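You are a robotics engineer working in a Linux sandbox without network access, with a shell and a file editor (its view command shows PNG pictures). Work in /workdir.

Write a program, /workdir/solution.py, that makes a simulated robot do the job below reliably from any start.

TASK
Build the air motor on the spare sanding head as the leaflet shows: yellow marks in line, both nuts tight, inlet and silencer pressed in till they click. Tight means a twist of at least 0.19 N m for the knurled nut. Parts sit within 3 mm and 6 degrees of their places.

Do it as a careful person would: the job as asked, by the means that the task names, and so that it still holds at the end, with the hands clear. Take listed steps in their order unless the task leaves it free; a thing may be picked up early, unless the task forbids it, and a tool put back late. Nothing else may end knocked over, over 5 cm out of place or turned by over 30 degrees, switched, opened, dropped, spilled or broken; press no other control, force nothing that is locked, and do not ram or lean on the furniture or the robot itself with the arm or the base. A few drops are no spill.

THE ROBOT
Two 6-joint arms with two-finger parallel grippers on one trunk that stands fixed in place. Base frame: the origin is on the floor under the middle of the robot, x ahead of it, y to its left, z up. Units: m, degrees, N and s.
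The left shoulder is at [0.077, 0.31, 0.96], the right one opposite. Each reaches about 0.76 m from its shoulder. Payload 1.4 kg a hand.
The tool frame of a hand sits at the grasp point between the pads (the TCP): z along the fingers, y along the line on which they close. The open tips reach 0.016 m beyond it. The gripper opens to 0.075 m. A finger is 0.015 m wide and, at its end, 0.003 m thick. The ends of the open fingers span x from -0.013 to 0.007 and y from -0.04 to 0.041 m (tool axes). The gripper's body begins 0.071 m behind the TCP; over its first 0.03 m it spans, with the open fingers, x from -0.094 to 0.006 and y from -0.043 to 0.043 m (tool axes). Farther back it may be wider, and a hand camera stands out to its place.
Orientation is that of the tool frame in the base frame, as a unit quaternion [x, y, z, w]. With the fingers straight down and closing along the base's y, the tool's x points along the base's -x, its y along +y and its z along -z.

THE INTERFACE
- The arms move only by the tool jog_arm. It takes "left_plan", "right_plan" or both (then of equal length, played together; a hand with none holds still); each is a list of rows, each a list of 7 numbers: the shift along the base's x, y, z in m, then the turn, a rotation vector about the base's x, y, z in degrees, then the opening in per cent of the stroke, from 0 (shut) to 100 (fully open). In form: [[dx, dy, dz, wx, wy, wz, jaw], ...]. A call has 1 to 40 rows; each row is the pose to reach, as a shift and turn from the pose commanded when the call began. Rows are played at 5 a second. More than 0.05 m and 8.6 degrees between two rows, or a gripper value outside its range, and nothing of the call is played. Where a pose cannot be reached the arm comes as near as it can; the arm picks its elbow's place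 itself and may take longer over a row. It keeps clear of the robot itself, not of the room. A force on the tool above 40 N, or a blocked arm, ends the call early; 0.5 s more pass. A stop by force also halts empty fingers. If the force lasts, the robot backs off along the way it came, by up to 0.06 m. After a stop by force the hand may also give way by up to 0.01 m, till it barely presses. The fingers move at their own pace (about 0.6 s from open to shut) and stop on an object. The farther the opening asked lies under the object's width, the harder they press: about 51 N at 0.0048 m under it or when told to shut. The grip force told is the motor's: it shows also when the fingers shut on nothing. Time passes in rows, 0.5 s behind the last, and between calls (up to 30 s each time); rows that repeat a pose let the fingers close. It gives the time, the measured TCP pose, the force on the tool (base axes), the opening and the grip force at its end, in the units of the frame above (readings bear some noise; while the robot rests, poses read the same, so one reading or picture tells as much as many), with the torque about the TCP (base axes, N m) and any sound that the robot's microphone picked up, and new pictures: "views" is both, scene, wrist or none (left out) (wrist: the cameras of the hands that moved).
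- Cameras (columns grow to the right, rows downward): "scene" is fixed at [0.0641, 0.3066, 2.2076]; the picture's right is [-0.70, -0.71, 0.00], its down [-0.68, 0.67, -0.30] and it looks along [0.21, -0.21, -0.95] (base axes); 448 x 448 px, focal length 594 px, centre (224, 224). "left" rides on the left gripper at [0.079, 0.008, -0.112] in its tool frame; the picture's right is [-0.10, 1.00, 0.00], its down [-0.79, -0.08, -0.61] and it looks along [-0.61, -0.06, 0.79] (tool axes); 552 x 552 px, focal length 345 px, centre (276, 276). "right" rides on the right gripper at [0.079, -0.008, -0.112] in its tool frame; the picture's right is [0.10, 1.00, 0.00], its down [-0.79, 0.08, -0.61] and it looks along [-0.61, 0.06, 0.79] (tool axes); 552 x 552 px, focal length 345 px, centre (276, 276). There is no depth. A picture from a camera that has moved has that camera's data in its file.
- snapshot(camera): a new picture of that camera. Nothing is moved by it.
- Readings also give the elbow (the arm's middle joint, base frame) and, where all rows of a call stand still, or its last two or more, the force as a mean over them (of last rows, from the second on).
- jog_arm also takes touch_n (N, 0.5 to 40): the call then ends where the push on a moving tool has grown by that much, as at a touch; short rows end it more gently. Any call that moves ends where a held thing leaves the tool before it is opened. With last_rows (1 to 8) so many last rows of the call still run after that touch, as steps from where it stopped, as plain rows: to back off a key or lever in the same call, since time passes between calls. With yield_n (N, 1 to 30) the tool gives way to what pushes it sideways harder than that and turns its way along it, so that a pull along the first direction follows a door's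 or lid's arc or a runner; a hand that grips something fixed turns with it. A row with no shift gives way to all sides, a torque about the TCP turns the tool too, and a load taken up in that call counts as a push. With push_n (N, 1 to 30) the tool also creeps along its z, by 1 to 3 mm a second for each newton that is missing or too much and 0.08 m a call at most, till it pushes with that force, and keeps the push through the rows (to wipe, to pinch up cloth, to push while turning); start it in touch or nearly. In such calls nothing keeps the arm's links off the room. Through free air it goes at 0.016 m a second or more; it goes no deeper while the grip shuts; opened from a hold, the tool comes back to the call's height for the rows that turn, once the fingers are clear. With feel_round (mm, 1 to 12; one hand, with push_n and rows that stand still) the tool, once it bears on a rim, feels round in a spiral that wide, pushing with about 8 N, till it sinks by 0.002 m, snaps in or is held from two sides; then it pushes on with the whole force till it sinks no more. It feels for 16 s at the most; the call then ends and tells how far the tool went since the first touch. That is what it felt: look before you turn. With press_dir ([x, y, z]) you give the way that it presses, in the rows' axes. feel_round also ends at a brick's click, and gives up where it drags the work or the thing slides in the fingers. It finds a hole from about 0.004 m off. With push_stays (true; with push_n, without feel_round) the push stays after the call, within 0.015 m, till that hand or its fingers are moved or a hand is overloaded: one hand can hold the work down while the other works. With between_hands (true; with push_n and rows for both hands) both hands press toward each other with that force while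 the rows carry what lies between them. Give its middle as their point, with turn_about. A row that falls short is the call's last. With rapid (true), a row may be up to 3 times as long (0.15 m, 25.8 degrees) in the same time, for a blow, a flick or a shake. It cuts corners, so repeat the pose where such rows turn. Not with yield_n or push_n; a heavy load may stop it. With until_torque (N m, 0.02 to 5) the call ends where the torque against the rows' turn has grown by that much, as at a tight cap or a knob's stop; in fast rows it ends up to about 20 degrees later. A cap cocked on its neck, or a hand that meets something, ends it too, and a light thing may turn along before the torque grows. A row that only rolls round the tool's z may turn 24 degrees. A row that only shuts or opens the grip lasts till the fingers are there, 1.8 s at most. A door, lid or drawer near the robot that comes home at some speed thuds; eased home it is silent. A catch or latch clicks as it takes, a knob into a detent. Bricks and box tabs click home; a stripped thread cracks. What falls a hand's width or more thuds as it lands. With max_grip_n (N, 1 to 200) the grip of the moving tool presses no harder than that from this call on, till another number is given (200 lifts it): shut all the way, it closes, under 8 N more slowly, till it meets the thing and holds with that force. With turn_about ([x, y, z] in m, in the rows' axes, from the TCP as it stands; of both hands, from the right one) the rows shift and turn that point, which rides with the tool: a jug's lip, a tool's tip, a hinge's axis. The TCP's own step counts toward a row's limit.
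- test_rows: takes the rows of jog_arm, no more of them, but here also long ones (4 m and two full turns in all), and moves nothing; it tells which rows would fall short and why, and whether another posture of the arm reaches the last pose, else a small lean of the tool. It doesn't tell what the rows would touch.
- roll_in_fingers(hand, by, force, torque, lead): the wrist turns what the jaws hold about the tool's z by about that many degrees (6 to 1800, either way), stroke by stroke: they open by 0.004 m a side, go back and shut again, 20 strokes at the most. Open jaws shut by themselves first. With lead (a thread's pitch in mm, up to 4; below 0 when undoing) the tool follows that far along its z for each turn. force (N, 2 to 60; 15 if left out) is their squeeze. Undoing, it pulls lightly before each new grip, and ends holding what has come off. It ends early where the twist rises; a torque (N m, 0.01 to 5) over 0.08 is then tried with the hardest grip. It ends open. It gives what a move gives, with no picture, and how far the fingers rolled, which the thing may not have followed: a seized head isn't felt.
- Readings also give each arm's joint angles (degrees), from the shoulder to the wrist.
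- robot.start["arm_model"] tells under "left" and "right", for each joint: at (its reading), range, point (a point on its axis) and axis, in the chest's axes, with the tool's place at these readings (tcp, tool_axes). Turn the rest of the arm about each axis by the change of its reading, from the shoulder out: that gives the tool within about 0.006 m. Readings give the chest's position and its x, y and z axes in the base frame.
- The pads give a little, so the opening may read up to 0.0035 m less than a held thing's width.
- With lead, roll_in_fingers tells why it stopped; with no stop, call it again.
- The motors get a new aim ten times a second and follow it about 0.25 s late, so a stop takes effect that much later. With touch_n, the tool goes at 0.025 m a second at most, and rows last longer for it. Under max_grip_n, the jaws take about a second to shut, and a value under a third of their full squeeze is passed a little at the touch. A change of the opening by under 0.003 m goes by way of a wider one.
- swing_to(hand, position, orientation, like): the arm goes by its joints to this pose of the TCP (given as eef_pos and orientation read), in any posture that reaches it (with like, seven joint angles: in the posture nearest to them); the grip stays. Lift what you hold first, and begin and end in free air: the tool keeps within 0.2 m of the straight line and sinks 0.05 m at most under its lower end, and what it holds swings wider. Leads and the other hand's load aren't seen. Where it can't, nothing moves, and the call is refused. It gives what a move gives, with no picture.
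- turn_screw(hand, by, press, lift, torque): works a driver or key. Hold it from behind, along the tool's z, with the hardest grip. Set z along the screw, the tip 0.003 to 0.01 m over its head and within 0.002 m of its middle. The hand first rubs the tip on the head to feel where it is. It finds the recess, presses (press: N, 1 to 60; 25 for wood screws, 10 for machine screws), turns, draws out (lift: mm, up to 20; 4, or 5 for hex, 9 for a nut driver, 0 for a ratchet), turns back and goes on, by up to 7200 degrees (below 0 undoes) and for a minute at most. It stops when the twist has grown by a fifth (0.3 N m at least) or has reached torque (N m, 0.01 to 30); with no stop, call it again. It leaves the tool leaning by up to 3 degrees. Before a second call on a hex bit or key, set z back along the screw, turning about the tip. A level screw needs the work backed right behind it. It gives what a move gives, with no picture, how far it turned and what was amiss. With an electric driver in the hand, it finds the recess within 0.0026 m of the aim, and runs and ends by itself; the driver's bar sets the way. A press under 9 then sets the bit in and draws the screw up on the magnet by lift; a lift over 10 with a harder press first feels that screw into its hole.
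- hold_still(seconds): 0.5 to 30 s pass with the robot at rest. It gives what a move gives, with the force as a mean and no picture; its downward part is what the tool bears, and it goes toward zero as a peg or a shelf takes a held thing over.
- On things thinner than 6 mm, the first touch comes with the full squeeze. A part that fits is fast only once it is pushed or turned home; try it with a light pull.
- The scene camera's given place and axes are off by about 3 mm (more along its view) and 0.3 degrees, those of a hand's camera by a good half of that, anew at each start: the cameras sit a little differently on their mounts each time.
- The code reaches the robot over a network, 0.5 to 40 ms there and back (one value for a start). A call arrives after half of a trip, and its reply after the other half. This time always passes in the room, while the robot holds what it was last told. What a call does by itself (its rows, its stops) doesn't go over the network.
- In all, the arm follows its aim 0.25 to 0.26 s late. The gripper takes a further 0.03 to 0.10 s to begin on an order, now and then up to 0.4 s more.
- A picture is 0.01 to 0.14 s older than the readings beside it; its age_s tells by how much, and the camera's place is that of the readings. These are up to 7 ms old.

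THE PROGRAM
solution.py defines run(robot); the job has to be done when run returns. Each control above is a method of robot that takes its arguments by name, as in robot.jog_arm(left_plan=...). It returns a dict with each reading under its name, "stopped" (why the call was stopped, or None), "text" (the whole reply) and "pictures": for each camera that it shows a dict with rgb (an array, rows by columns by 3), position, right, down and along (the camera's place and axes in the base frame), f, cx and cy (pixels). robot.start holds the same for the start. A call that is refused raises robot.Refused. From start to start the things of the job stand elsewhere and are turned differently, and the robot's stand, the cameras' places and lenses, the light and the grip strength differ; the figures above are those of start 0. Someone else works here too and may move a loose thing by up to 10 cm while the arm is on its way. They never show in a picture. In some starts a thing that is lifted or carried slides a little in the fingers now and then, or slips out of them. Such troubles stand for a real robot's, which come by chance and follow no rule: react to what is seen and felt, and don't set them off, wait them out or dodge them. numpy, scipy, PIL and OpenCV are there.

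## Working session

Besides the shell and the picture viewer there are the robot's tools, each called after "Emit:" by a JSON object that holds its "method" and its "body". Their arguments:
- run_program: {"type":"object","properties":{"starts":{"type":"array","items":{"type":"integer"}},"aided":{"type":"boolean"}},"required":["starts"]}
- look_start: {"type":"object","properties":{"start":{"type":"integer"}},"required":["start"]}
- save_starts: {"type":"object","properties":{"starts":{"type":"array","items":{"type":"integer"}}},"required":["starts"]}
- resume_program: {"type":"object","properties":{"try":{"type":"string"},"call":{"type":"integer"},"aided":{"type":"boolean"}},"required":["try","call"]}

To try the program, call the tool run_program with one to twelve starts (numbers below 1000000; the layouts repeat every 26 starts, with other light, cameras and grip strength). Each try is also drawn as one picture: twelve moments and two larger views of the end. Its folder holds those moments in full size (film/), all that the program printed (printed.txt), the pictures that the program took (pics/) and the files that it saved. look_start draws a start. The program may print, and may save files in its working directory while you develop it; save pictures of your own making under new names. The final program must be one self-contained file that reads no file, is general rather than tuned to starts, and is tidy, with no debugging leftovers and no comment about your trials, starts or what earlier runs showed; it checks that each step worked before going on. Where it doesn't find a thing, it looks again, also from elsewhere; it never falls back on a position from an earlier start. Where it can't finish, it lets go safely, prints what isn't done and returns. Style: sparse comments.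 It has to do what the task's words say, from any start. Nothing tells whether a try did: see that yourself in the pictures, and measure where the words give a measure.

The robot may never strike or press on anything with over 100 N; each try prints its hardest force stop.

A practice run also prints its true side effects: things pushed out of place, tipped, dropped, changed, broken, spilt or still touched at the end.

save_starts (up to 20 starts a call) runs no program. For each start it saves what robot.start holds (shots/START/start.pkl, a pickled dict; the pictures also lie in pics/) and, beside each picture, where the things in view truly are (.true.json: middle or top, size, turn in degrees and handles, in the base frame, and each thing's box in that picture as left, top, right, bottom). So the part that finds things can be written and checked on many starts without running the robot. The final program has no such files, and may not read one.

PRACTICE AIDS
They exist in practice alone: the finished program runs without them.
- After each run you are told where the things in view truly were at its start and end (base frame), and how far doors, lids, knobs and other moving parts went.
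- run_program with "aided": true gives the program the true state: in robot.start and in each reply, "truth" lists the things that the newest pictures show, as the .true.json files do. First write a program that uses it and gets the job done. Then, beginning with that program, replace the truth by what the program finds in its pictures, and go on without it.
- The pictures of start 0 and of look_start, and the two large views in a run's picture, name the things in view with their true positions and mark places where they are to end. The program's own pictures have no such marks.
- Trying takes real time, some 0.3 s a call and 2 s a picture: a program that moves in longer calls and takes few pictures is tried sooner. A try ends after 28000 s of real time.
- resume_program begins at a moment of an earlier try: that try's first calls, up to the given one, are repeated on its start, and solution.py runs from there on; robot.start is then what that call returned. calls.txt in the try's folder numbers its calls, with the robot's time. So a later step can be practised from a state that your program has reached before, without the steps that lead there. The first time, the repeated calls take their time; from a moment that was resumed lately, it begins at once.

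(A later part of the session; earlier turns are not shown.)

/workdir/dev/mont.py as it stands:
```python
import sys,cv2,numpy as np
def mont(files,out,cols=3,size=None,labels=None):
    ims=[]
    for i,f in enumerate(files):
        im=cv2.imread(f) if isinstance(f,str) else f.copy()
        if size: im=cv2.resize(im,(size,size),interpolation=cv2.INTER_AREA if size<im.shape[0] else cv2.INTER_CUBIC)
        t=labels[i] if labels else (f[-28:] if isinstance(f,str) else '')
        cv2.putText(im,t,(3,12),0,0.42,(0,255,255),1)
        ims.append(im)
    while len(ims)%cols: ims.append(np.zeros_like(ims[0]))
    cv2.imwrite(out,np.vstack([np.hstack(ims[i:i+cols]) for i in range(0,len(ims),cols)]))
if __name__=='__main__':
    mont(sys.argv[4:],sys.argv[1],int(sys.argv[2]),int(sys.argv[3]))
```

View /workdir/view/a.png

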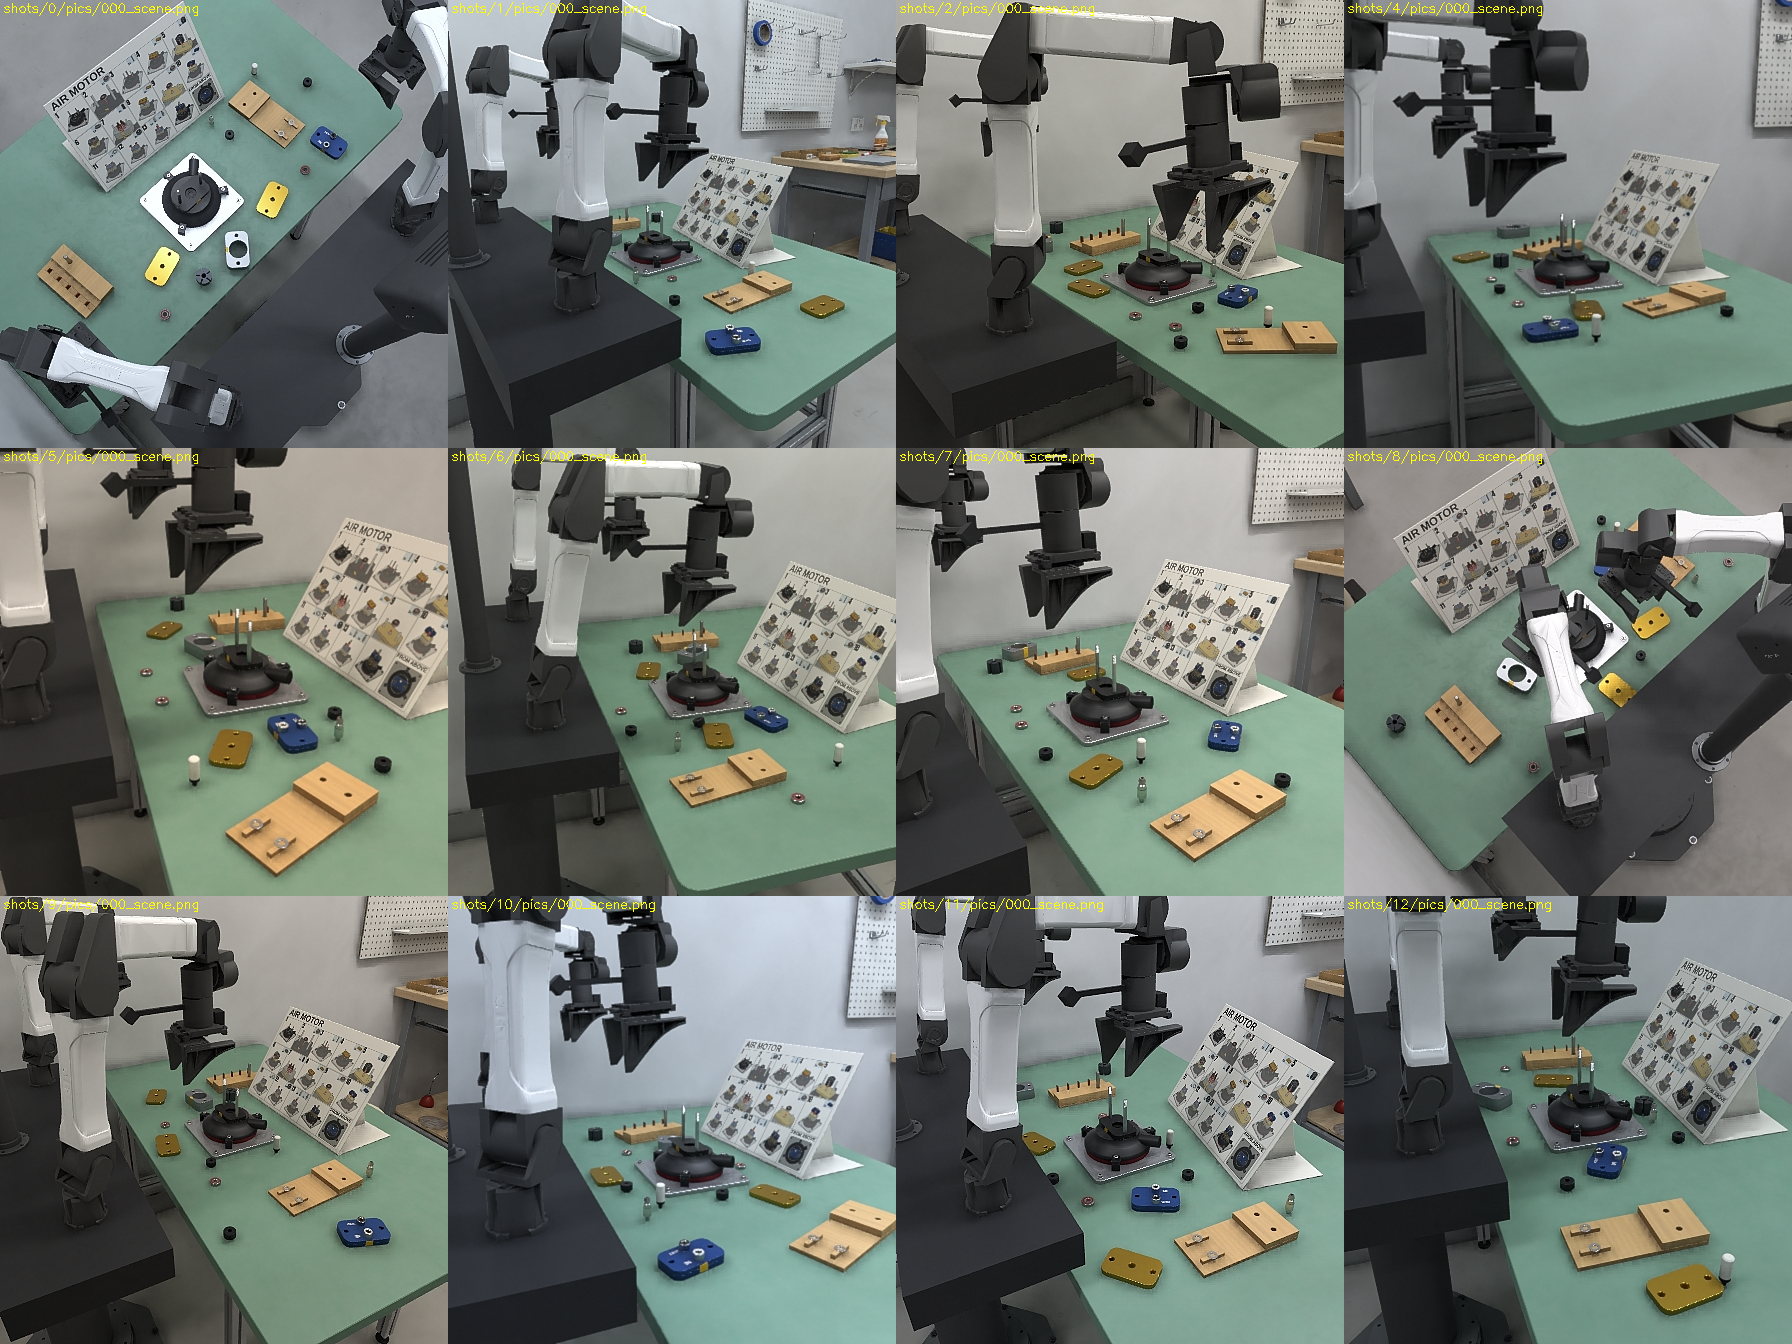

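```bash
cd /workdir; python3 -c "
import json,pickle,glob,os
import numpy as np
for s in sorted(map(int,os.listdir('shots'))):
    t=json.load(open(f'shots/{s}/pics/000_scene.true.json'))['things']
    d=pickle.load(open(f'shots/{s}/start.pkl','rb'))
    p=d['pictures']
    print(s,'scene',p['scene']['position'].round(2),p['scene']['f'],'f',p['left']['f'],p['right']['f'],p['left']['rgb'].shape[0],'chest',d['chest position'],d['arm_model']['left']['point'][0])
    vs=[x for x in t if x['name']=='vane']
    print('    ','; '.join('%s %.2f %.2f %.3f y%d'%(x['name'].split()[-1][:5],*x['centre'],x['yaw']) for x in t if x['name'] not in('vane',)))
print(set(x['name'] for s in os.listdir('shots') for x in json.load(open(f'shots/{s}/pics/000_scene.true.json'))['things']))
" | cut -c1-420 | head -64
```

```text
0 scene [0.06 0.31 2.21] 594.4 f 345.1 345.1 552 chest [-0.0001, -0.0, 0.9601] [0.06, 0.3, -0.0409]
     beari 0.33 0.25 0.744 y60; beari 0.34 -0.28 0.744 y29; shaft 0.58 0.33 0.781 y-85; plate 0.42 0.17 0.745 y-73; plate 0.34 -0.15 0.745 y108; rotor 0.32 0.12 0.755 y43; cylin 0.31 0.01 0.755 y138; cover 0.35 -0.38 0.754 y-173; washe 0.46 -0.30 0.757 y-86; washe 0.46 -0.35 0.757 y-86; nut 0.51 -0.47 0.749 y106
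1 scene [-0.16 -0.84  1.14] 394.5 f 345.1 345.1 552 chest [0.0001, 0.0001, 0.96] [0.06, 0.3, -0.0409]
     beari 0.26 -0.04 0.744 y109; beari 0.39 -0.10 0.744 y-152; shaft 0.53 0.37 0.781 y-98; plate 0.32 0.41 0.745 y47; plate 0.56 -0.41 0.745 y178; rotor 0.67 0.38 0.755 y-160; cylin 0.40 0.26 0.755 y116; cover 0.31 -0.40 0.754 y155; washe 0.42 -0.25 0.757 y-91; nut 0.32 -0.21 0.749 y152; nut 0.53 0.01 0.759 y-23
2 scene [-0.28 -1.09  1.25] 615.4 f 345.1 345.1 552 chest [0.0001, -0.0001, 0.9598] [0.06, 0.3, -0.0409]
     beari 0.39 -0.17 0.744 y-49; beari 0.42 -0.26 0.744 y32; shaft 0.64 0.23 0.781 y-84; plate 0.45 0.13 0.745 y11; plate 0.39 0.00 0.745 y102; rotor 0.55 0.45 0.755 y9; cylin 0.44 0.34 0.755 y71; cover 0.62 -0.23 0.754 y16; washe 0.46 -0.39 0.757 y-124; nut 0.38 -0.32 0.749 y-121; nut 0.51 -0.23 0.749 y-101
4 scene [ 0.06 -1.26  1.15] 615.4 f 345.1 345.1 552 chest [-0.0, 0.0001, 0.96] [0.06, 0.3, -0.0409]
     beari 0.38 0.06 0.744 y-160; beari 0.39 -0.13 0.744 y-114; shaft 0.63 0.25 0.781 y-62; plate 0.38 0.27 0.745 y25; plate 0.50 -0.22 0.745 y-103; rotor 0.43 0.17 0.755 y-177; cylin 0.56 0.49 0.755 y-172; cover 0.40 -0.30 0.754 y-180; nut 0.37 -0.04 0.749 y4; nut 0.74 -0.33 0.749 y-135; inlet 0.47 -0.21 0.772 y147
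5 scene [ 0.14 -0.97  1.23] 534.5 f 345.1 345.1 552 chest [0.0, -0.0, 0.9602] [0.06, 0.3, -0.0409]
     beari 0.27 0.01 0.744 y43; beari 0.28 -0.12 0.744 y64; shaft 0.59 0.18 0.781 y-93; plate 0.35 0.22 0.745 y-133; plate 0.35 -0.30 0.745 y-120; rotor 0.42 0.37 0.755 y-67; cylin 0.41 0.07 0.755 y111; cover 0.46 -0.30 0.754 y-88; washe 0.33 -0.49 0.757 y-66; washe 0.34 -0.53 0.757 y-66; nut 0.56 -0.26 0.749 y-111
6 scene [-0.01 -1.29  1.39] 615.4 f 345.1 345.1 552 chest [-0.0, -0.0, 0.96] [0.06, 0.3, -0.0409]
     beari 0.24 -0.08 0.744 y-16; beari 0.47 -0.50 0.744 y-75; shaft 0.56 0.26 0.781 y-92; plate 0.36 0.12 0.745 y69; plate 0.41 -0.25 0.745 y-103; rotor 0.37 0.26 0.755 y-164; cylin 0.50 0.16 0.755 y-140; cover 0.54 -0.22 0.754 y110; washe 0.30 -0.39 0.757 y-81; washe 0.31 -0.44 0.757 y-81; nut 0.24 -0.18 0.749 y7
7 scene [ 0.04 -0.84  1.21] 496.3 f 345.1 345.1 552 chest [0.0001, 0.0001, 0.9599] [0.06, 0.3, -0.0409]
     beari 0.33 0.12 0.744 y-31; beari 0.32 0.04 0.744 y115; shaft 0.58 0.32 0.781 y-85; plate 0.56 0.23 0.745 y-176; plate 0.37 -0.19 0.745 y-158; rotor 0.36 0.37 0.755 y-138; cylin 0.46 0.46 0.755 y18; cover 0.64 -0.21 0.754 y42; washe 0.41 -0.37 0.757 y-82; washe 0.41 -0.41 0.757 y-82; nut 0.31 -0.10 0.749 y63
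8 scene [-0.04  0.44  2.2 ] 615.4 f 345.1 345.1 552 chest [-0.0001, -0.0, 0.9601] [0.06, 0.3, -0.0409]
     beari 0.22 0.30 0.744 y158; beari 0.27 -0.45 0.744 y34; shaft 0.45 0.33 0.781 y-89; plate 0.21 0.02 0.745 y-174; plate 0.29 -0.17 0.745 y-98; rotor 0.52 0.47 0.755 y-76; cylin 0.41 0.18 0.755 y-163; cover 0.47 -0.21 0.754 y28; washe 0.35 -0.31 0.757 y-87; washe 0.35 -0.35 0.757 y-87; nut 0.24 -0.09 0.749 y87
9 scene [ 0.03 -0.88  1.35] 421.2 f 345.1 345.1 552 chest [0.0001, 0.0002, 0.9601] [0.06, 0.3, -0.0409]
     beari 0.34 0.11 0.744 y59; beari 0.35 -0.18 0.744 y-125; shaft 0.70 0.25 0.781 y-91; plate 0.38 0.29 0.745 y63; plate 0.31 0.01 0.745 y-103; rotor 0.59 0.18 0.755 y23; cylin 0.48 0.19 0.755 y-84; cover 0.54 -0.46 0.754 y-20; washe 0.48 -0.34 0.757 y-86; nut 0.31 -0.35 0.749 y-19; nut 0.38 -0.12 0.749 y93
10 scene [ 0.04 -0.82  1.12] 458.6 f 345.1 345.1 552 chest [-0.0, 0.0, 0.9598] [0.06, 0.3, -0.0409]
     beari 0.57 0.04 0.744 y-44; beari 0.35 0.23 0.744 y-4; shaft 0.50 0.35 0.781 y-78; plate 0.26 0.09 0.745 y91; plate 0.54 -0.13 0.745 y-67; rotor 0.31 0.39 0.755 y91; cylin 0.48 0.22 0.755 y-21; cover 0.30 -0.28 0.754 y14; washe 0.49 -0.31 0.757 y-69; washe 0.51 -0.35 0.757 y-69; nut 0.28 0.01 0.749 y-103
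11 scene [-0.02 -0.9   1.32] 458.5 f 345.1 345.1 552 chest [-0.0, 0.0, 0.96] [0.06, 0.3, -0.0409]
     beari 0.43 0.06 0.744 y-130; beari 0.25 -0.24 0.744 y41; shaft 0.47 0.18 0.781 y-92; plate 0.23 0.01 0.745 y-68; plate 0.24 -0.43 0.745 y-50; rotor 0.56 0.32 0.755 y162; cylin 0.27 0.28 0.755 y174; cover 0.37 -0.30 0.754 y150; washe 0.37 -0.43 0.757 y-92; washe 0.37 -0.48 0.757 y-92; nut 0.47 -0.27 0.749 y-115
12 scene [ 0.06 -1.03  1.27] 540.9 f 345.1 345.1 552 chest [-0.0, -0.0, 0.9601] [0.06, 0.3, -0.0409]
     beari 0.29 0.22 0.744 y38; beari 0.23 -0.14 0.744 y124; shaft 0.47 0.21 0.781 y-97; plate 0.39 0.11 0.745 y159; plate 0.36 -0.58 0.745 y-174; rotor 0.53 -0.09 0.755 y170; cylin 0.22 0.05 0.755 y127; cover 0.38 -0.26 0.754 y54; washe 0.27 -0.44 0.757 y-91; washe 0.27 -0.48 0.757 y-91; nut 0.54 -0.23 0.749 y94
13 scene [ 0.21 -0.94  1.27] 533.7 f 345.1 345.1 552 chest [-0.0, 0.0, 0.9601] [0.06, 0.3, -0.0409]
     beari 0.39 0.18 0.744 y68; beari 0.29 -0.04 0.744 y87; shaft 0.57 0.30 0.781 y-110; plate 0.29 -0.14 0.745 y-13; plate 0.30 -0.27 0.745 y-125; rotor 0.49 0.20 0.755 y-8; cylin 0.33 0.38 0.755 y-4; cover 0.51 -0.20 0.754 y87; washe 0.41 -0.32 0.757 y-90; washe 0.41 -0.36 0.757 y-90; nut 0.43 -0.48 0.749 y16
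14 scene [ 0.2  -0.92  1.11] 487.2 f 345.1 345.1 552 chest [0.0, 0.0, 0.96] [0.06, 0.3, -0.0409]
     beari 0.37 0.14 0.744 y-101; beari 0.38 -0.12 0.744 y-120; shaft 0.64 0.25 0.781 y-91; plate 0.41 0.24 0.745 y94; plate 0.41 -0.20 0.745 y1; rotor 0.37 0.35 0.755 y28; cylin 0.80 0.34 0.755 y90; cover 0.56 -0.15 0.754 y175; washe 0.55 -0.24 0.757 y-92; washe 0.55 -0.28 0.757 y-92; nut 0.39 -0.12 0.757 y90; nut 0.47 -0.11 0.749 y108; inlet 0.47 -0.36 0.762 y-112; silen 0.59 -0.38 0.764 y-83
15 scene [ 0.05 -0.89  1.2 ] 528.1 f 345.1 345.1 552 chest [-0.0002, -0.0, 0.9599] [0.06, 0.3, -0.0409]
     beari 0.44 0.32 0.744 y-78; beari 0.39 -0.30 0.744 y-44; shaft 0.63 0.25 0.781 y-100; plate 0.53 0.14 0.745 y-86; plate 0.51 -0.25 0.745 y-163; rotor 0.29 0.09 0.755 y-82; cylin 0.39 0.23 0.755 y106; cover 0.33 -0.10 0.754 y-41; washe 0.46 -0.34 0.757 y-94; washe 0.46 -0.38 0.757 y-94; nut 0.38 -0.23 0.749 y-125
16 scene [ 0.07 -0.05  2.22] 615.4 f 345.1 345.1 552 chest [-0.0002, -0.0001, 0.9599] [0.06, 0.3, -0.0409]
     beari 0.31 -0.06 0.744 y-10; beari 0.35 -0.41 0.744 y-39; shaft 0.62 0.28 0.781 y-90; plate 0.32 0.04 0.745 y8; plate 0.35 -0.29 0.745 y16; rotor 0.62 0.15 0.755 y171; cylin 0.52 0.16 0.755 y68; cover 0.49 -0.22 0.754 y-1; washe 0.47 -0.38 0.757 y-86; washe 0.47 -0.43 0.757 y-86; nut 0.59 -0.31 0.749 y34
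17 scene [ 0.02 -1.33  1.32] 531.5 f 345.1 345.1 552 chest [-0.0002, -0.0, 0.96] [0.06, 0.3, -0.0409]
     beari 0.26 0.01 0.744 y173; beari 0.30 -0.35 0.744 y-152; shaft 0.53 0.30 0.781 y-93; plate 0.33 0.41 0.745 y48; plate 0.34 -0.49 0.745 y46; rotor 0.72 0.24 0.755 y162; cylin 0.51 0.16 0.755 y19; cover 0.68 -0.43 0.754 y164; washe 0.41 -0.32 0.757 y-90; washe 0.41 -0.36 0.757 y-90; nut 0.25 -0.11 0.749 y-177
18 scene [0.21 0.36 1.82] 488.1 f 345.1 345.1 552 chest [0.0002, -0.0001, 0.96] [0.06, 0.3, -0.0409]
     beari 0.26 0.23 0.744 y-163; beari 0.20 -0.36 0.744 y179; shaft 0.51 0.29 0.781 y-114; plate 0.23 -0.01 0.745 y58; plate 0.25 -0.20 0.745 y-83; rotor 0.31 0.10 0.755 y-175; cylin 0.42 0.14 0.755 y-79; cover 0.48 -0.25 0.754 y95; washe 0.27 -0.38 0.757 y-77; nut 0.48 -0.38 0.749 y160; nut 0.34 -0.21 0.749 y66
19 scene [-0.14 -1.15  1.18] 606.0 f 345.1 345.1 552 chest [0.0001, -0.0001, 0.96] [0.06, 0.3, -0.0409]
     beari 0.28 0.05 0.744 y28; beari 0.31 -0.10 0.744 y102; shaft 0.56 0.36 0.781 y-94; plate 0.34 0.23 0.745 y43; plate 0.38 -0.14 0.745 y-86; rotor 0.43 0.49 0.755 y-82; cylin 0.35 0.43 0.755 y179; cover 0.49 -0.15 0.754 y25; washe 0.31 -0.30 0.757 y-85; washe 0.31 -0.35 0.757 y-85; nut 0.26 -0.12 0.749 y43
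20 scene [-0.04 -0.97  1.24] 502.9 f 345.1 345.1 552 chest [0.0, -0.0001, 0.96] [0.06, 0.3, -0.0409]
     beari 0.30 -0.10 0.744 y64; beari 0.30 -0.01 0.744 y40; shaft 0.57 0.25 0.781 y-86; plate 0.31 0.24 0.745 y-12; plate 0.29 -0.40 0.745 y18; rotor 0.33 0.10 0.755 y108; cylin 0.47 0.11 0.755 y-158; cover 0.51 -0.30 0.754 y-90; washe 0.45 -0.40 0.757 y-94; washe 0.44 -0.45 0.757 y-94; nut 0.28 -0.29 0.749 y141
21 scene [-0.01 -0.99  1.25] 609.7 f 345.1 345.1 552 chest [-0.0, -0.0001, 0.9599] [0.06, 0.3, -0.0409]
     beari 0.31 -0.13 0.744 y-98; beari 0.51 -0.23 0.744 y149; shaft 0.60 0.23 0.781 y-82; plate 0.74 0.22 0.745 y-78; plate 0.36 -0.29 0.745 y-129; rotor 0.37 0.25 0.755 y56; cylin 0.43 0.10 0.755 y-92; cover 0.61 -0.25 0.754 y133; washe 0.54 -0.36 0.757 y-101; washe 0.53 -0.40 0.757 y-101; nut 0.41 -0.44 0.749 y-102
22 scene [-0.15 -1.08  1.32] 615.4 f 345.1 345.1 552 chest [-0.0, -0.0, 0.96] [0.06, 0.3, -0.0409]
     beari 0.52 0.23 0.744 y114; beari 0.55 -0.15 0.744 y91; shaft 0.60 0.33 0.781 y-93; plate 0.42 0.30 0.745 y-69; plate 0.45 -0.19 0.745 y25; rotor 0.58 0.17 0.755 y-160; cylin 0.80 0.37 0.755 y37; cover 0.64 -0.22 0.754 y-95; washe 0.41 -0.31 0.757 y-82; washe 0.41 -0.35 0.757 y-82; nut 0.55 -0.22 0.749 y36
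23 scene [-0.1  -0.76  1.33] 476.1 f 345.1 345.1 552 chest [-0.0001, 0.0001, 0.96] [0.06, 0.3, -0.0409]
     beari 0.51 0.13 0.744 y64; beari 0.41 -0.22 0.744 y-56; shaft 0.52 0.26 0.781 y-85; plate 0.31 0.34 0.745 y-23; plate 0.29 -0.10 0.745 y-58; rotor 0.74 0.22 0.755 y-115; cylin 0.37 0.13 0.755 y-36; cover 0.26 -0.28 0.754 y2; washe 0.46 -0.40 0.757 y-92; washe 0.46 -0.45 0.757 y-92; nut 0.38 -0.30 0.749 y-73
24 scene [0.14 0.09 1.92] 360.5 f 345.1 345.1 552 chest [0.0, -0.0002, 0.9599] [0.06, 0.3, -0.0409]
     beari 0.33 0.34 0.744 y-176; shaft 0.57 0.43 0.781 y-84; plate 0.32 0.21 0.745 y-16; plate 0.31 0.03 0.745 y-76; rotor 0.48 0.56 0.755 y74; cylin 0.55 0.32 0.755 y27; cover 0.35 -0.18 0.754 y174; washe 0.46 -0.21 0.757 y-90; washe 0.46 -0.26 0.757 y-90; nut 0.50 -0.05 0.749 y-129; nut 0.52 -0.22 0.757 y-86
25 scene [-0.09 -0.1   2.19] 615.4 f 345.1 345.1 552 chest [0.0002, 0.0, 0.9597] [0.06, 0.3, -0.0409]
     beari 0.32 0.20 0.744 y-24; beari 0.32 -0.09 0.744 y-175; shaft 0.60 0.28 0.781 y-85; plate 0.54 0.12 0.745 y-132; plate 0.33 -0.37 0.745 y170; rotor 0.70 0.31 0.755 y-179; cylin 0.40 0.26 0.755 y-63; cover 0.52 -0.25 0.754 y-50; washe 0.45 -0.38 0.757 y-94; washe 0.44 -0.42 0.757 y-94; nut 0.79 -0.40 0.749 y-8
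26 scene [-0.03 -1.25  1.29] 605.2 f 345.1 345.1 552 chest [-0.0001, -0.0, 0.9598] [0.06, 0.3, -0.0409]
     beari 0.33 0.25 0.744 y60; beari 0.34 -0.28 0.744 y29; shaft 0.58 0.33 0.781 y-85; plate 0.42 0.17 0.745 y-73; plate 0.34 -0.15 0.745 y108; rotor 0.32 0.12 0.755 y43; cylin 0.31 0.01 0.755 y138; cover 0.35 -0.38 0.754 y-173; washe 0.46 -0.30 0.757 y-86; washe 0.46 -0.35 0.757 y-86; nut 0.51 -0.47 0.749 y106
27 scene [0.12 0.02 1.94] 393.5 f 345.1 345.1 552 chest [-0.0001, -0.0002, 0.9599] [0.06, 0.3, -0.0409]
     beari 0.26 -0.04 0.744 y109; beari 0.39 -0.10 0.744 y-152; shaft 0.53 0.37 0.781 y-98; plate 0.32 0.41 0.745 y47; plate 0.56 -0.41 0.745 y178; rotor 0.67 0.38 0.755 y-160; cylin 0.40 0.26 0.755 y116; cover 0.31 -0.40 0.754 y154; washe 0.42 -0.25 0.757 y-91; washe 0.42 -0.29 0.757 y-91; nut 0.32 -0.21 0.749 y152
29 scene [-0.04 -0.87  1.22] 520.1 f 345.1 345.1 552 chest [-0.0, 0.0001, 0.9601] [0.06, 0.3, -0.0409]
     beari 0.50 0.16 0.744 y65; beari 0.56 -0.21 0.744 y-94; shaft 0.66 0.24 0.781 y-82; plate 0.41 0.13 0.745 y-114; plate 0.47 -0.21 0.745 y-91; rotor 0.57 0.38 0.755 y-25; cylin 0.59 0.14 0.755 y180; cover 0.35 -0.07 0.754 y-82; washe 0.51 -0.32 0.757 y-109; washe 0.49 -0.36 0.757 y-109; nut 0.41 -0.39 0.749 y95
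{'washer', 'ball bearing', 'vane', 'knurled nut', 'air inlet', 'rotor', 'end plate', 'motor shaft', 'motor cylinder', 'silencer', 'motor cover'}
```

```bash
cd /workdir; python3 -c "
import pickle,numpy as np
p=pickle.load(open('shots/0/start.pkl','rb'))['pictures']['scene']
def bp(u,v,z):
    d=p['along']+p['right']*(u-224)/p['f']+p['down']*(v-224)/p['f']
    return (p['position']+d*(z-p['position'][2])/d[2]).round(3)
print(bp(108,192,.74),bp(225,100,.74),bp(43,104,1.0),bp(185,0,1.0),bp(191,201,.75),bp(254,72,.75),bp(211,122,.75),bp(229,134,.75))
"
cat > solution.py <<'E'
import numpy as np, pickle, time
from scipy.spatial.transform import Rotation as Ro
CAMP={'left':np.array([.079,.008,-.112]),'right':np.array([.079,-.008,-.112])}
DOWN=Ro.from_quat([0,1,0,0])
def run(robot):
    st=robot.start
    cmd={h:[np.array(st[h+'_eef_pos']),Ro.from_quat(st[h+'_orientation'])] for h in('left','right')}
    def move(h,p,R,jaw=100,views=None):
        dp=np.array(p)-cmd[h][0]; rv=(R*cmd[h][1].inv()).as_rotvec(degrees=True)
        n=int(max(1,np.ceil(np.linalg.norm(dp)/.04),np.ceil(np.linalg.norm(rv)/8)))
        rows=[list(dp*(i+1)/n)+list(rv*(i+1)/n)+[jaw] for i in range(n)]
        rows+=rows[-1:]
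        kw={h+'_plan':rows}
        if views: kw['views']=views
        t=time.time()
        r=robot.jog_arm(**kw)
        cmd[h]=[np.array(p),R]
        print('dt',time.time()-t,np.round(p,4),r[h+'_eef_pos'],r['stopped'])
        return r
    def view(h,target,dist,pitch,yaw=0):
        R=Ro.from_euler('z',yaw,degrees=True)*Ro.from_euler('y',-pitch,degrees=True)*DOWN
        d=R.apply([-np.sin(np.radians(25)),0,np.cos(np.radians(25))])
        cam=np.array(target)-d*dist
        return move(h,cam-R.apply(CAMP[h]),R,views='wrist')
    r=view('left',[.78,.05,.86],.36,35,-10)
    print(r['text']); print(r.keys())
    for y in (.16,.08,0):
        for z,x in ((.93,.80),(.86,.775),(.79,.75)):
            view('left',[x,y,z],.2,30,0)
    view('left',[.49,0,.79],.26,-10,-20)
    move('left',[.27,.45,1.02],DOWN)
    for y in (-.08,-.16):
        for z,x in ((.93,.80),(.86,.775),(.79,.75)):
            view('right',[x,y,z],.2,30,0)
    view('right',[.49,0,.79],.26,20,40)
    view('right',[.56,-.2,.76],.2,0,0)
    view('right',[.62,-.4,.76],.2,0,0)
    view('right',[.46,-.32,.76],.18,0,0)
    view('right',[.35,-.33,.76],.18,0,0)
E
```

```text
[0.666 0.139 0.74 ] [ 0.642 -0.271  0.74 ] [0.823 0.132 1.   ] [ 0.799 -0.291  1.   ] [0.491 0.003 0.75 ] [ 0.643 -0.386  0.75 ] [ 0.617 -0.193  0.75 ] [ 0.557 -0.202  0.75 ]
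```

Emit:
{"method": "run_program", "body": {"starts": [0], "aided": true}}

```text
start 0: the program ran to its end; ended at 37 s after 23 calls; force stops 1, the hardest at 40 N; side effects: none; picture: runs/004_start0/film.png
truly, at the start (base frame, m): ball bearing middle [0.325, 0.25, 0.744], turned 60.0 degrees; ball bearing middle [0.341, -0.276, 0.744], turned 29.0 degrees; motor shaft middle [0.584, 0.328, 0.781], turned -85.0 degrees; end plate middle [0.417, 0.172, 0.745], turned -73.0 degrees; end plate middle [0.344, -0.154, 0.745], turned 108.0 degrees; rotor middle [0.323, 0.118, 0.755], turned 43.0 degrees; motor cylinder middle [0.311, 0.011, 0.755], turned 138.0 degrees; vane middle [0.476, 0.368, 0.761], turned -85.0 degrees; vane middle [0.508, 0.371, 0.761], turned -85.0 degrees; vane middle [0.54, 0.373, 0.761], turned -85.0 degrees; vane middle [0.572, 0.376, 0.761], turned -85.0 degrees; vane middle [0.603, 0.379, 0.761], turned -85.0 degrees; motor cover middle [0.349, -0.378, 0.754], turned -173.0 degrees; washer middle [0.456, -0.304, 0.757], turned -86.0 degrees; washer middle [0.459, -0.348, 0.757], turned -86.0 degrees; knurled nut middle [0.514, -0.471, 0.749], turned 106.0 degrees
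truly, at the end (base frame, m): ball bearing middle [0.325, 0.25, 0.744], turned 60.0 degrees; ball bearing middle [0.341, -0.276, 0.744], turned 29.0 degrees; motor shaft middle [0.584, 0.328, 0.781], turned -85.0 degrees; end plate middle [0.417, 0.172, 0.745], turned -73.0 degrees; end plate middle [0.344, -0.154, 0.745], turned 108.0 degrees; rotor middle [0.323, 0.118, 0.755], turned 43.0 degrees; motor cylinder middle [0.311, 0.011, 0.755], turned 138.0 degrees; motor cover middle [0.349, -0.378, 0.754], turned -173.0 degrees; knurled nut middle [0.514, -0.471, 0.749], turned 106.0 degrees; knurled nut middle [0.554, -0.205, 0.749], turned 27.0 degrees; air inlet middle [0.614, -0.196, 0.762], turned 46.0 degrees; silencer middle [0.64, -0.389, 0.764], turned -16.0 degrees; vane block middle [0.542, 0.352, 0.754], turned -85.0 degrees; parts board middle [0.526, -0.321, 0.75], turned -86.0 degrees
es: [[1.0, 0.0, 0.0], [0.0, 1.0, 0.0], [0.0, 0.0, 1.0]]
dict_keys(['stopped', 'text', 'time_s', 'left_eef_pos', 'left_orientation', 'left_force', 'left_ft_torque', 'left_width', 'left_finger_force', 'left_joint angles', 'left_elbow', 'left hand out of reach, approached as far as the arm can', 'right_eef_pos', 'right_orientation', 'right_force', 'right_ft_torque', 'right_width', 'right_finger_force', 'right_joint angles', 'right_elbow', "left joints allow a turn about the tool's z of", 'chest position', 'chest axes', 'truth', 'pictures'])
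dt 1.0177364349365234 [0.7606 0.152  0.9872] [0.5817, 0.0915, 1.0056] None
dt 1.0857455730438232 [0.7356 0.152  0.9172] [0.548, 0.0986, 0.9036] None
dt 1.1364614963531494 [0.7106 0.152  0.8472] [0.5246, 0.0977, 0.8382] None
dt 1.791076898574829 [0.7606 0.072  0.9872] [0.5837, 0.0263, 0.982] None
dt 1.5239050388336182 [0.7356 0.072  0.9172] [0.5386, 0.0391, 0.8719] None
dt 1.3563528060913086 [0.7106 0.072  0.8472] [0.5242, 0.042, 0.8408] stopped in row 3 (left hand): the force on the tool passed its limit at 40 N (the readings are from after the stop); the commanded pose is now the measured one
dt 1.072791576385498 [ 0.7606 -0.008   0.9872] [0.5644, -0.0096, 0.9359] None
dt 1.3754470348358154 [ 0.7356 -0.008   0.9172] [0.5109, 0.021, 0.8405] None
dt 1.430117130279541 [ 0.7106 -0.008   0.8472] [0.5211, 0.0134, 0.8422] None
dt 2.2961134910583496 [ 0.4789 -0.0045  0.9171] [0.4757, 0.0204, 0.8347] stopped in row 8 (left hand): the arm was blocked (hand on something outside); the commanded pose is now the measured one
dt 1.77518630027771 [0.27 0.45 1.02] [0.255, 0.4636, 0.9356] None
dt 2.6342999935150146 [ 0.7606 -0.072   0.9872] [0.5688, -0.2472, 1.017] None
dt 1.3806705474853516 [ 0.7356 -0.072   0.9172] [0.502, -0.254, 0.9212] None
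dt 1.4440486431121826 [ 0.7106 -0.072   0.8472] [0.4755, -0.2542, 0.8511] None
dt 1.8107194900512695 [ 0.7606 -0.152   0.9872] [0.5655, -0.3329, 1.0182] None
dt 1.606900691986084 [ 0.7356 -0.152   0.9172] [0.5012, -0.3294, 0.919] None
dt 1.5520622730255127 [ 0.7106 -0.152   0.8472] [0.4747, -0.3294, 0.849] None
dt 2.0075628757476807 [ 0.4302 -0.0397  0.8956] [0.2076, -0.2172, 0.9107] None
dt 1.873298168182373 [ 0.5545 -0.192   0.8293] [0.3246, -0.3685, 0.8407] None
dt 1.6156818866729736 [ 0.6145 -0.392   0.8293] [0.3959, -0.5736, 0.8415] None
dt 1.4917895793914795 [ 0.4629 -0.312   0.8111] [0.2355, -0.4864, 0.8225] None
dt 1.4361138343811035 [ 0.3529 -0.322   0.8111] [0.1338, -0.5017, 0.8242] None
```

```bash
cd /workdir; head -40 runs/004_start0/printed.txt | cut -c1-400; ls runs/004_start0 runs/004_start0/pics | head -80 | tr '\n' ' '; head -5 runs/004_start0/calls.txt | cut -c1-300; python3 dev/mont.py view/a.png 5 360 runs/004_start0/pics/0{01,02,03,05,08}_left.png runs/004_start0/pics/0{13,14,15,16,17,18,19,20,21,22}_right.png
```

```text
dt 2.6505508422851562 [0.5986 0.0739 0.9936] [0.5827, 0.09, 1.0034] None
time_s: 3.1
left_eef_pos: [0.5827, 0.09, 1.0034]
left_orientation: [0.085, 0.949, -0.037, 0.301]
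left_force: [-3.7, 1.4, -1.1]
left_ft_torque: [-0.01, -0.02, -0.02]
left_width: 0.0753
left_finger_force: 0.2
left_joint angles: [22.9, 55.0, 0.0, 22.0, 68.1, 96.1, 10.7]
left_elbow: [0.2749, 0.2066, 1.1135]
left hand out of reach, approached as far as the arm can: row 13 (row 13: the arm can't take that pose from this posture; short by 0.028 m and 2.0 degrees)
right_eef_pos: [0.2565, -0.4687, 1.0225]
right_orientation: [0.007, 1.0, 0.0, 0.001]
right_force: [0.4, -0.2, -0.4]
right_ft_torque: [0.02, -0.01, 0.0]
right_width: 0.0749
right_finger_force: 0.0
right_joint angles: [-35.2, 5.4, 0.0, 89.3, 85.3, 89.9, -34.4]
right_elbow: [0.0984, -0.3259, 1.2226]
left joints allow a turn about the tool's z of: [130.0, -110.0]
chest position: [-0.0001, -0.0, 0.9601]
chest axes: [[1.0, 0.0, 0.0], [0.0, 1.0, 0.0], [0.0, 0.0, 1.0]]
dict_keys(['stopped', 'text', 'time_s', 'left_eef_pos', 'left_orientation', 'left_force', 'left_ft_torque', 'left_width', 'left_finger_force', 'left_joint angles', 'left_elbow', 'left hand out of reach, approached as far as the arm can', 'right_eef_pos', 'right_orientation', 'right_force', 'right_ft_torque', 'right_width', 'right_finger_force', 'right_joint angles', 'right_elbow', "left joints all
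dt 1.0177364349365234 [0.7606 0.152  0.9872] [0.5817, 0.0915, 1.0056] None
dt 1.0857455730438232 [0.7356 0.152  0.9172] [0.548, 0.0986, 0.9036] None
dt 1.1364614963531494 [0.7106 0.152  0.8472] [0.5246, 0.0977, 0.8382] None
dt 1.791076898574829 [0.7606 0.072  0.9872] [0.5837, 0.0263, 0.982] None
dt 1.5239050388336182 [0.7356 0.072  0.9172] [0.5386, 0.0391, 0.8719] None
dt 1.3563528060913086 [0.7106 0.072  0.8472] [0.5242, 0.042, 0.8408] stopped in row 3 (left hand): the force on the tool passed its limit at 40 N (the readings are from after the stop); the commanded pose is now the measured one
dt 1.072791576385498 [ 0.7606 -0.008   0.9872] [0.5644, -0.0096, 0.9359] None
dt 1.3754470348358154 [ 0.7356 -0.008   0.9172] [0.5109, 0.021, 0.8405] None
dt 1.430117130279541 [ 0.7106 -0.008   0.8472] [0.5211, 0.0134, 0.8422] None
dt 2.2961134910583496 [ 0.4789 -0.0045  0.9171] [0.4757, 0.0204, 0.8347] stopped in row 8 (left hand): the arm was blocked (hand on something outside); the commanded pose is now the measured one
dt 1.77518630027771 [0.27 0.45 1.02] [0.255, 0.4636, 0.9356] None
dt 2.6342999935150146 [ 0.7606 -0.072   0.9872] [0.5688, -0.2472, 1.017] None
dt 1.3806705474853516 [ 0.7356 -0.072   0.9172] [0.502, -0.254, 0.9212] None
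dt 1.4440486431121826 [ 0.7106 -0.072   0.8472] [0.4755, -0.2542, 0.8511] None
dt 1.8107194900512695 [ 0.7606 -0.152   0.9872] [0.5655, -0.3329, 1.0182] None
dt 1.606900691986084 [ 0.7356 -0.152   0.9172] [0.5012, -0.3294, 0.919] None
dt 1.5520622730255127 [ 0.7106 -0.152   0.8472] [0.4747, -0.3294, 0.849] None
runs/004_start0: calls.txt film film.png pics printed.txt solution.py  runs/004_start0/pics: 000_left.json 000_left.png 000_right.json 000_right.png 000_scene.json 000_scene.png 001_left.json 001_left.png 002_left.json 002_left.png 003_left.json 003_left.png 005_left.json 005_left.png 006_left.json 006_left.png 007_left.json 007_left.png 008_left.json 008_left.png 009_left.json 009_left.png 011_left.json 011_left.png 012_left.json 012_left.png 013_left.json 013_left.png 016_right.json 016_right.png 017_right.json 017_right.png 018_right.json 018_right.png 019_right.json 019_right.png 021_right.json 021_right.png 022_right.json 022_right.png 023_right.json 023_right.png 024_right.json 024_right.png 026_right.json 026_right.png 027_right.json 027_right.png 028_right.json 028_right.png 1 3.1 s jog_arm
2 3.9 s jog_arm
3 5.1 s jog_arm
4 6.2 s jog_arm
5 7.5 s jog_arm[ WARN:0@0.058] global loadsave.cpp:275 findDecoder imread_('runs/004_start0/pics/013_right.png'): can't open/read file: check file path/integrity
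Traceback (most recent call last):
  File "/workdir/dev/mont.py", line 13, in <module>
    mont(sys.argv[4:],sys.argv[1],int(sys.argv[2]),int(sys.argv[3]))
    ~~~~^^^^^^^^^^^^^^^^^^^^^^^^^^^^^^^^^^^^^^^^^^^^^^^^^^^^^^^^^^^^
  File "/workdir/dev/mont.py", line 6, in mont
    if size: im=cv2.resize(im,(size,size),interpolation=cv2.INTER_AREA if size<im.shape[0] else cv2.INTER_CUBIC)
                                                                               ^^^^^^^^
AttributeError: 'NoneType' object has no attribute 'shape'
```

View /workdir/view/a.png

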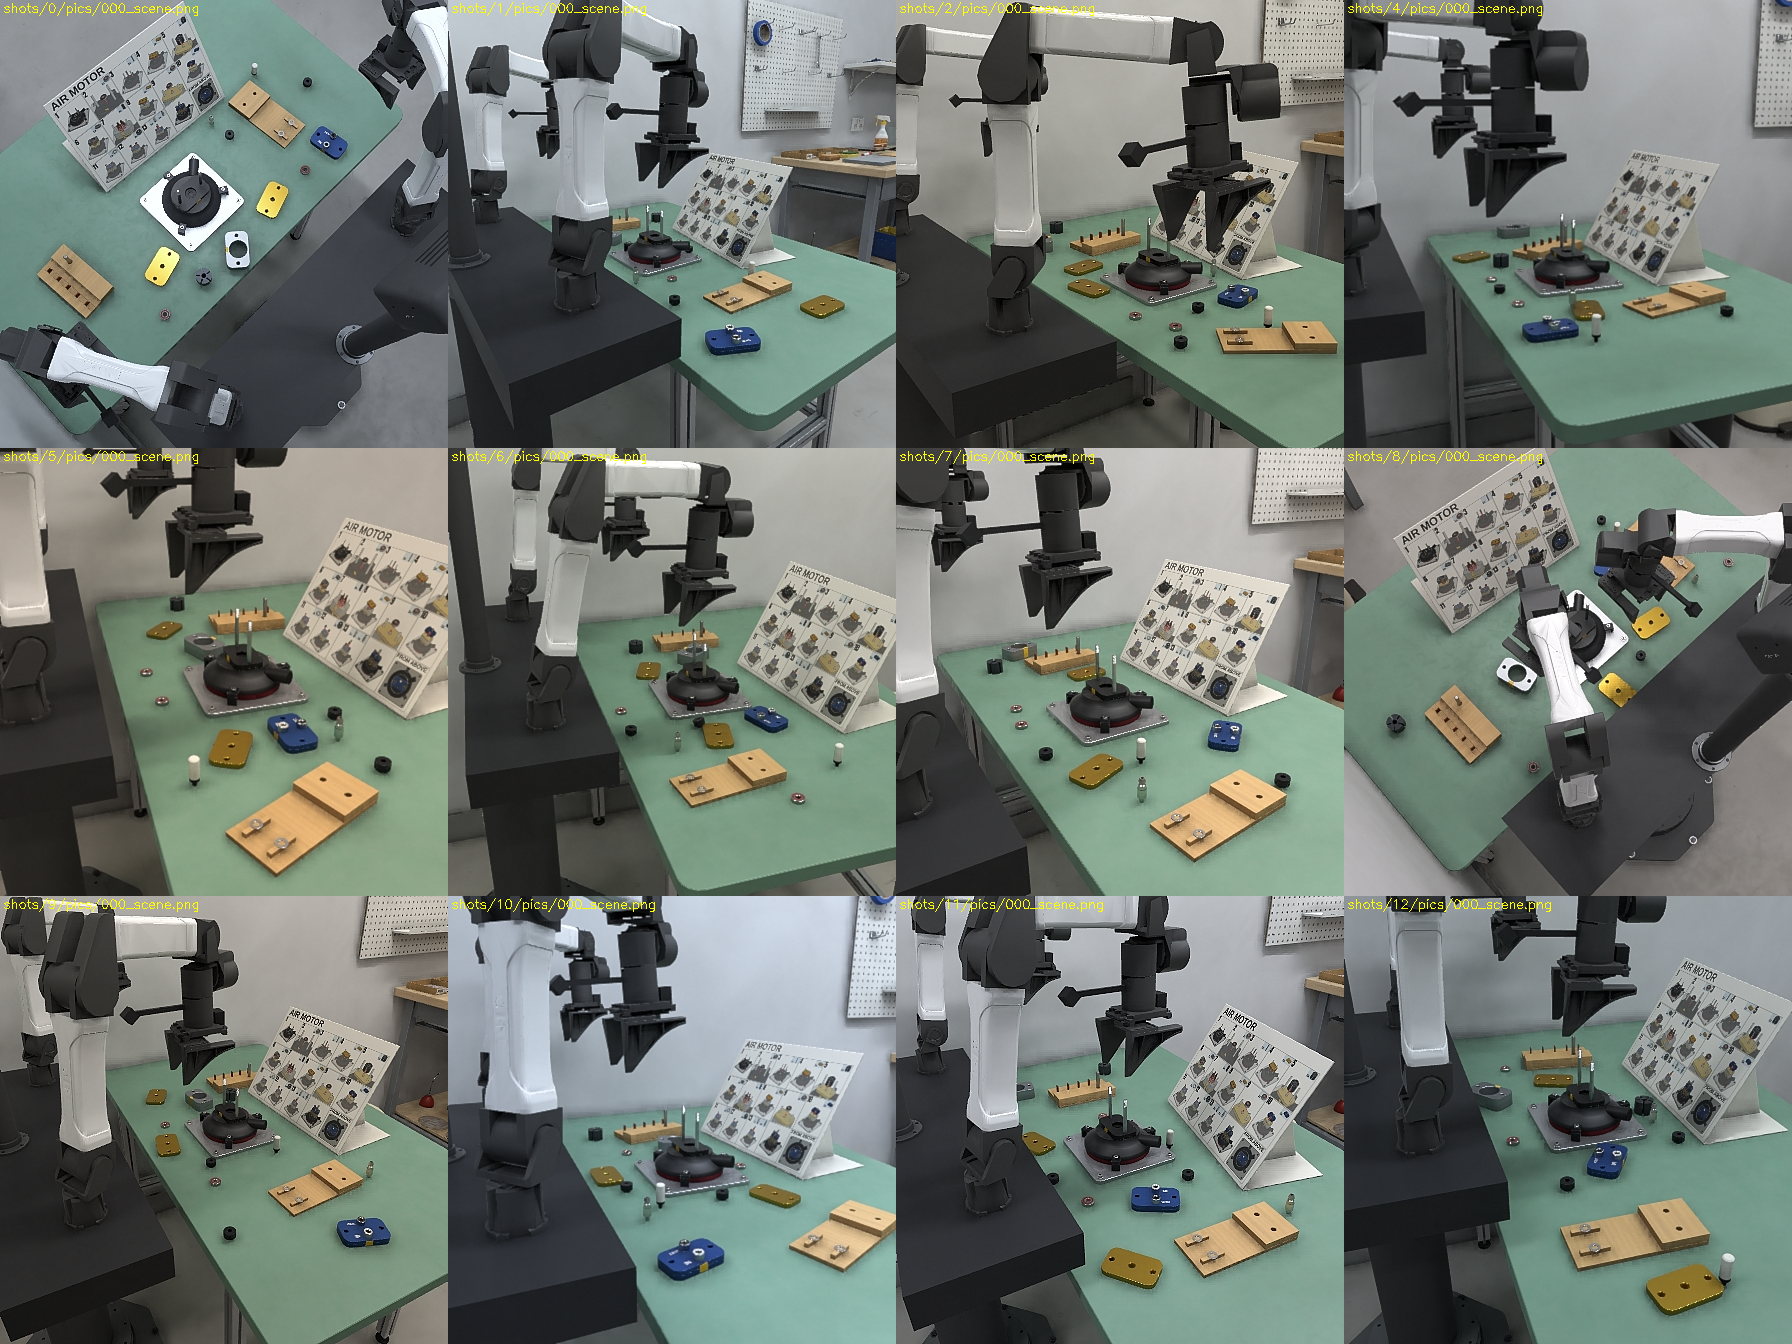

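```bash
cd /workdir; python3 - <<'E'
import sys; sys.path.insert(0,'dev')
from mont import *
fs=['001_left','003_left','006_left','007_left','009_left','016_right']
mont([cv2.imread(f'runs/004_start0/pics/{f}.png')[::-1,::-1] for f in fs],'view/a.png',3,552,fs)
E
```

```text
(no output)
```

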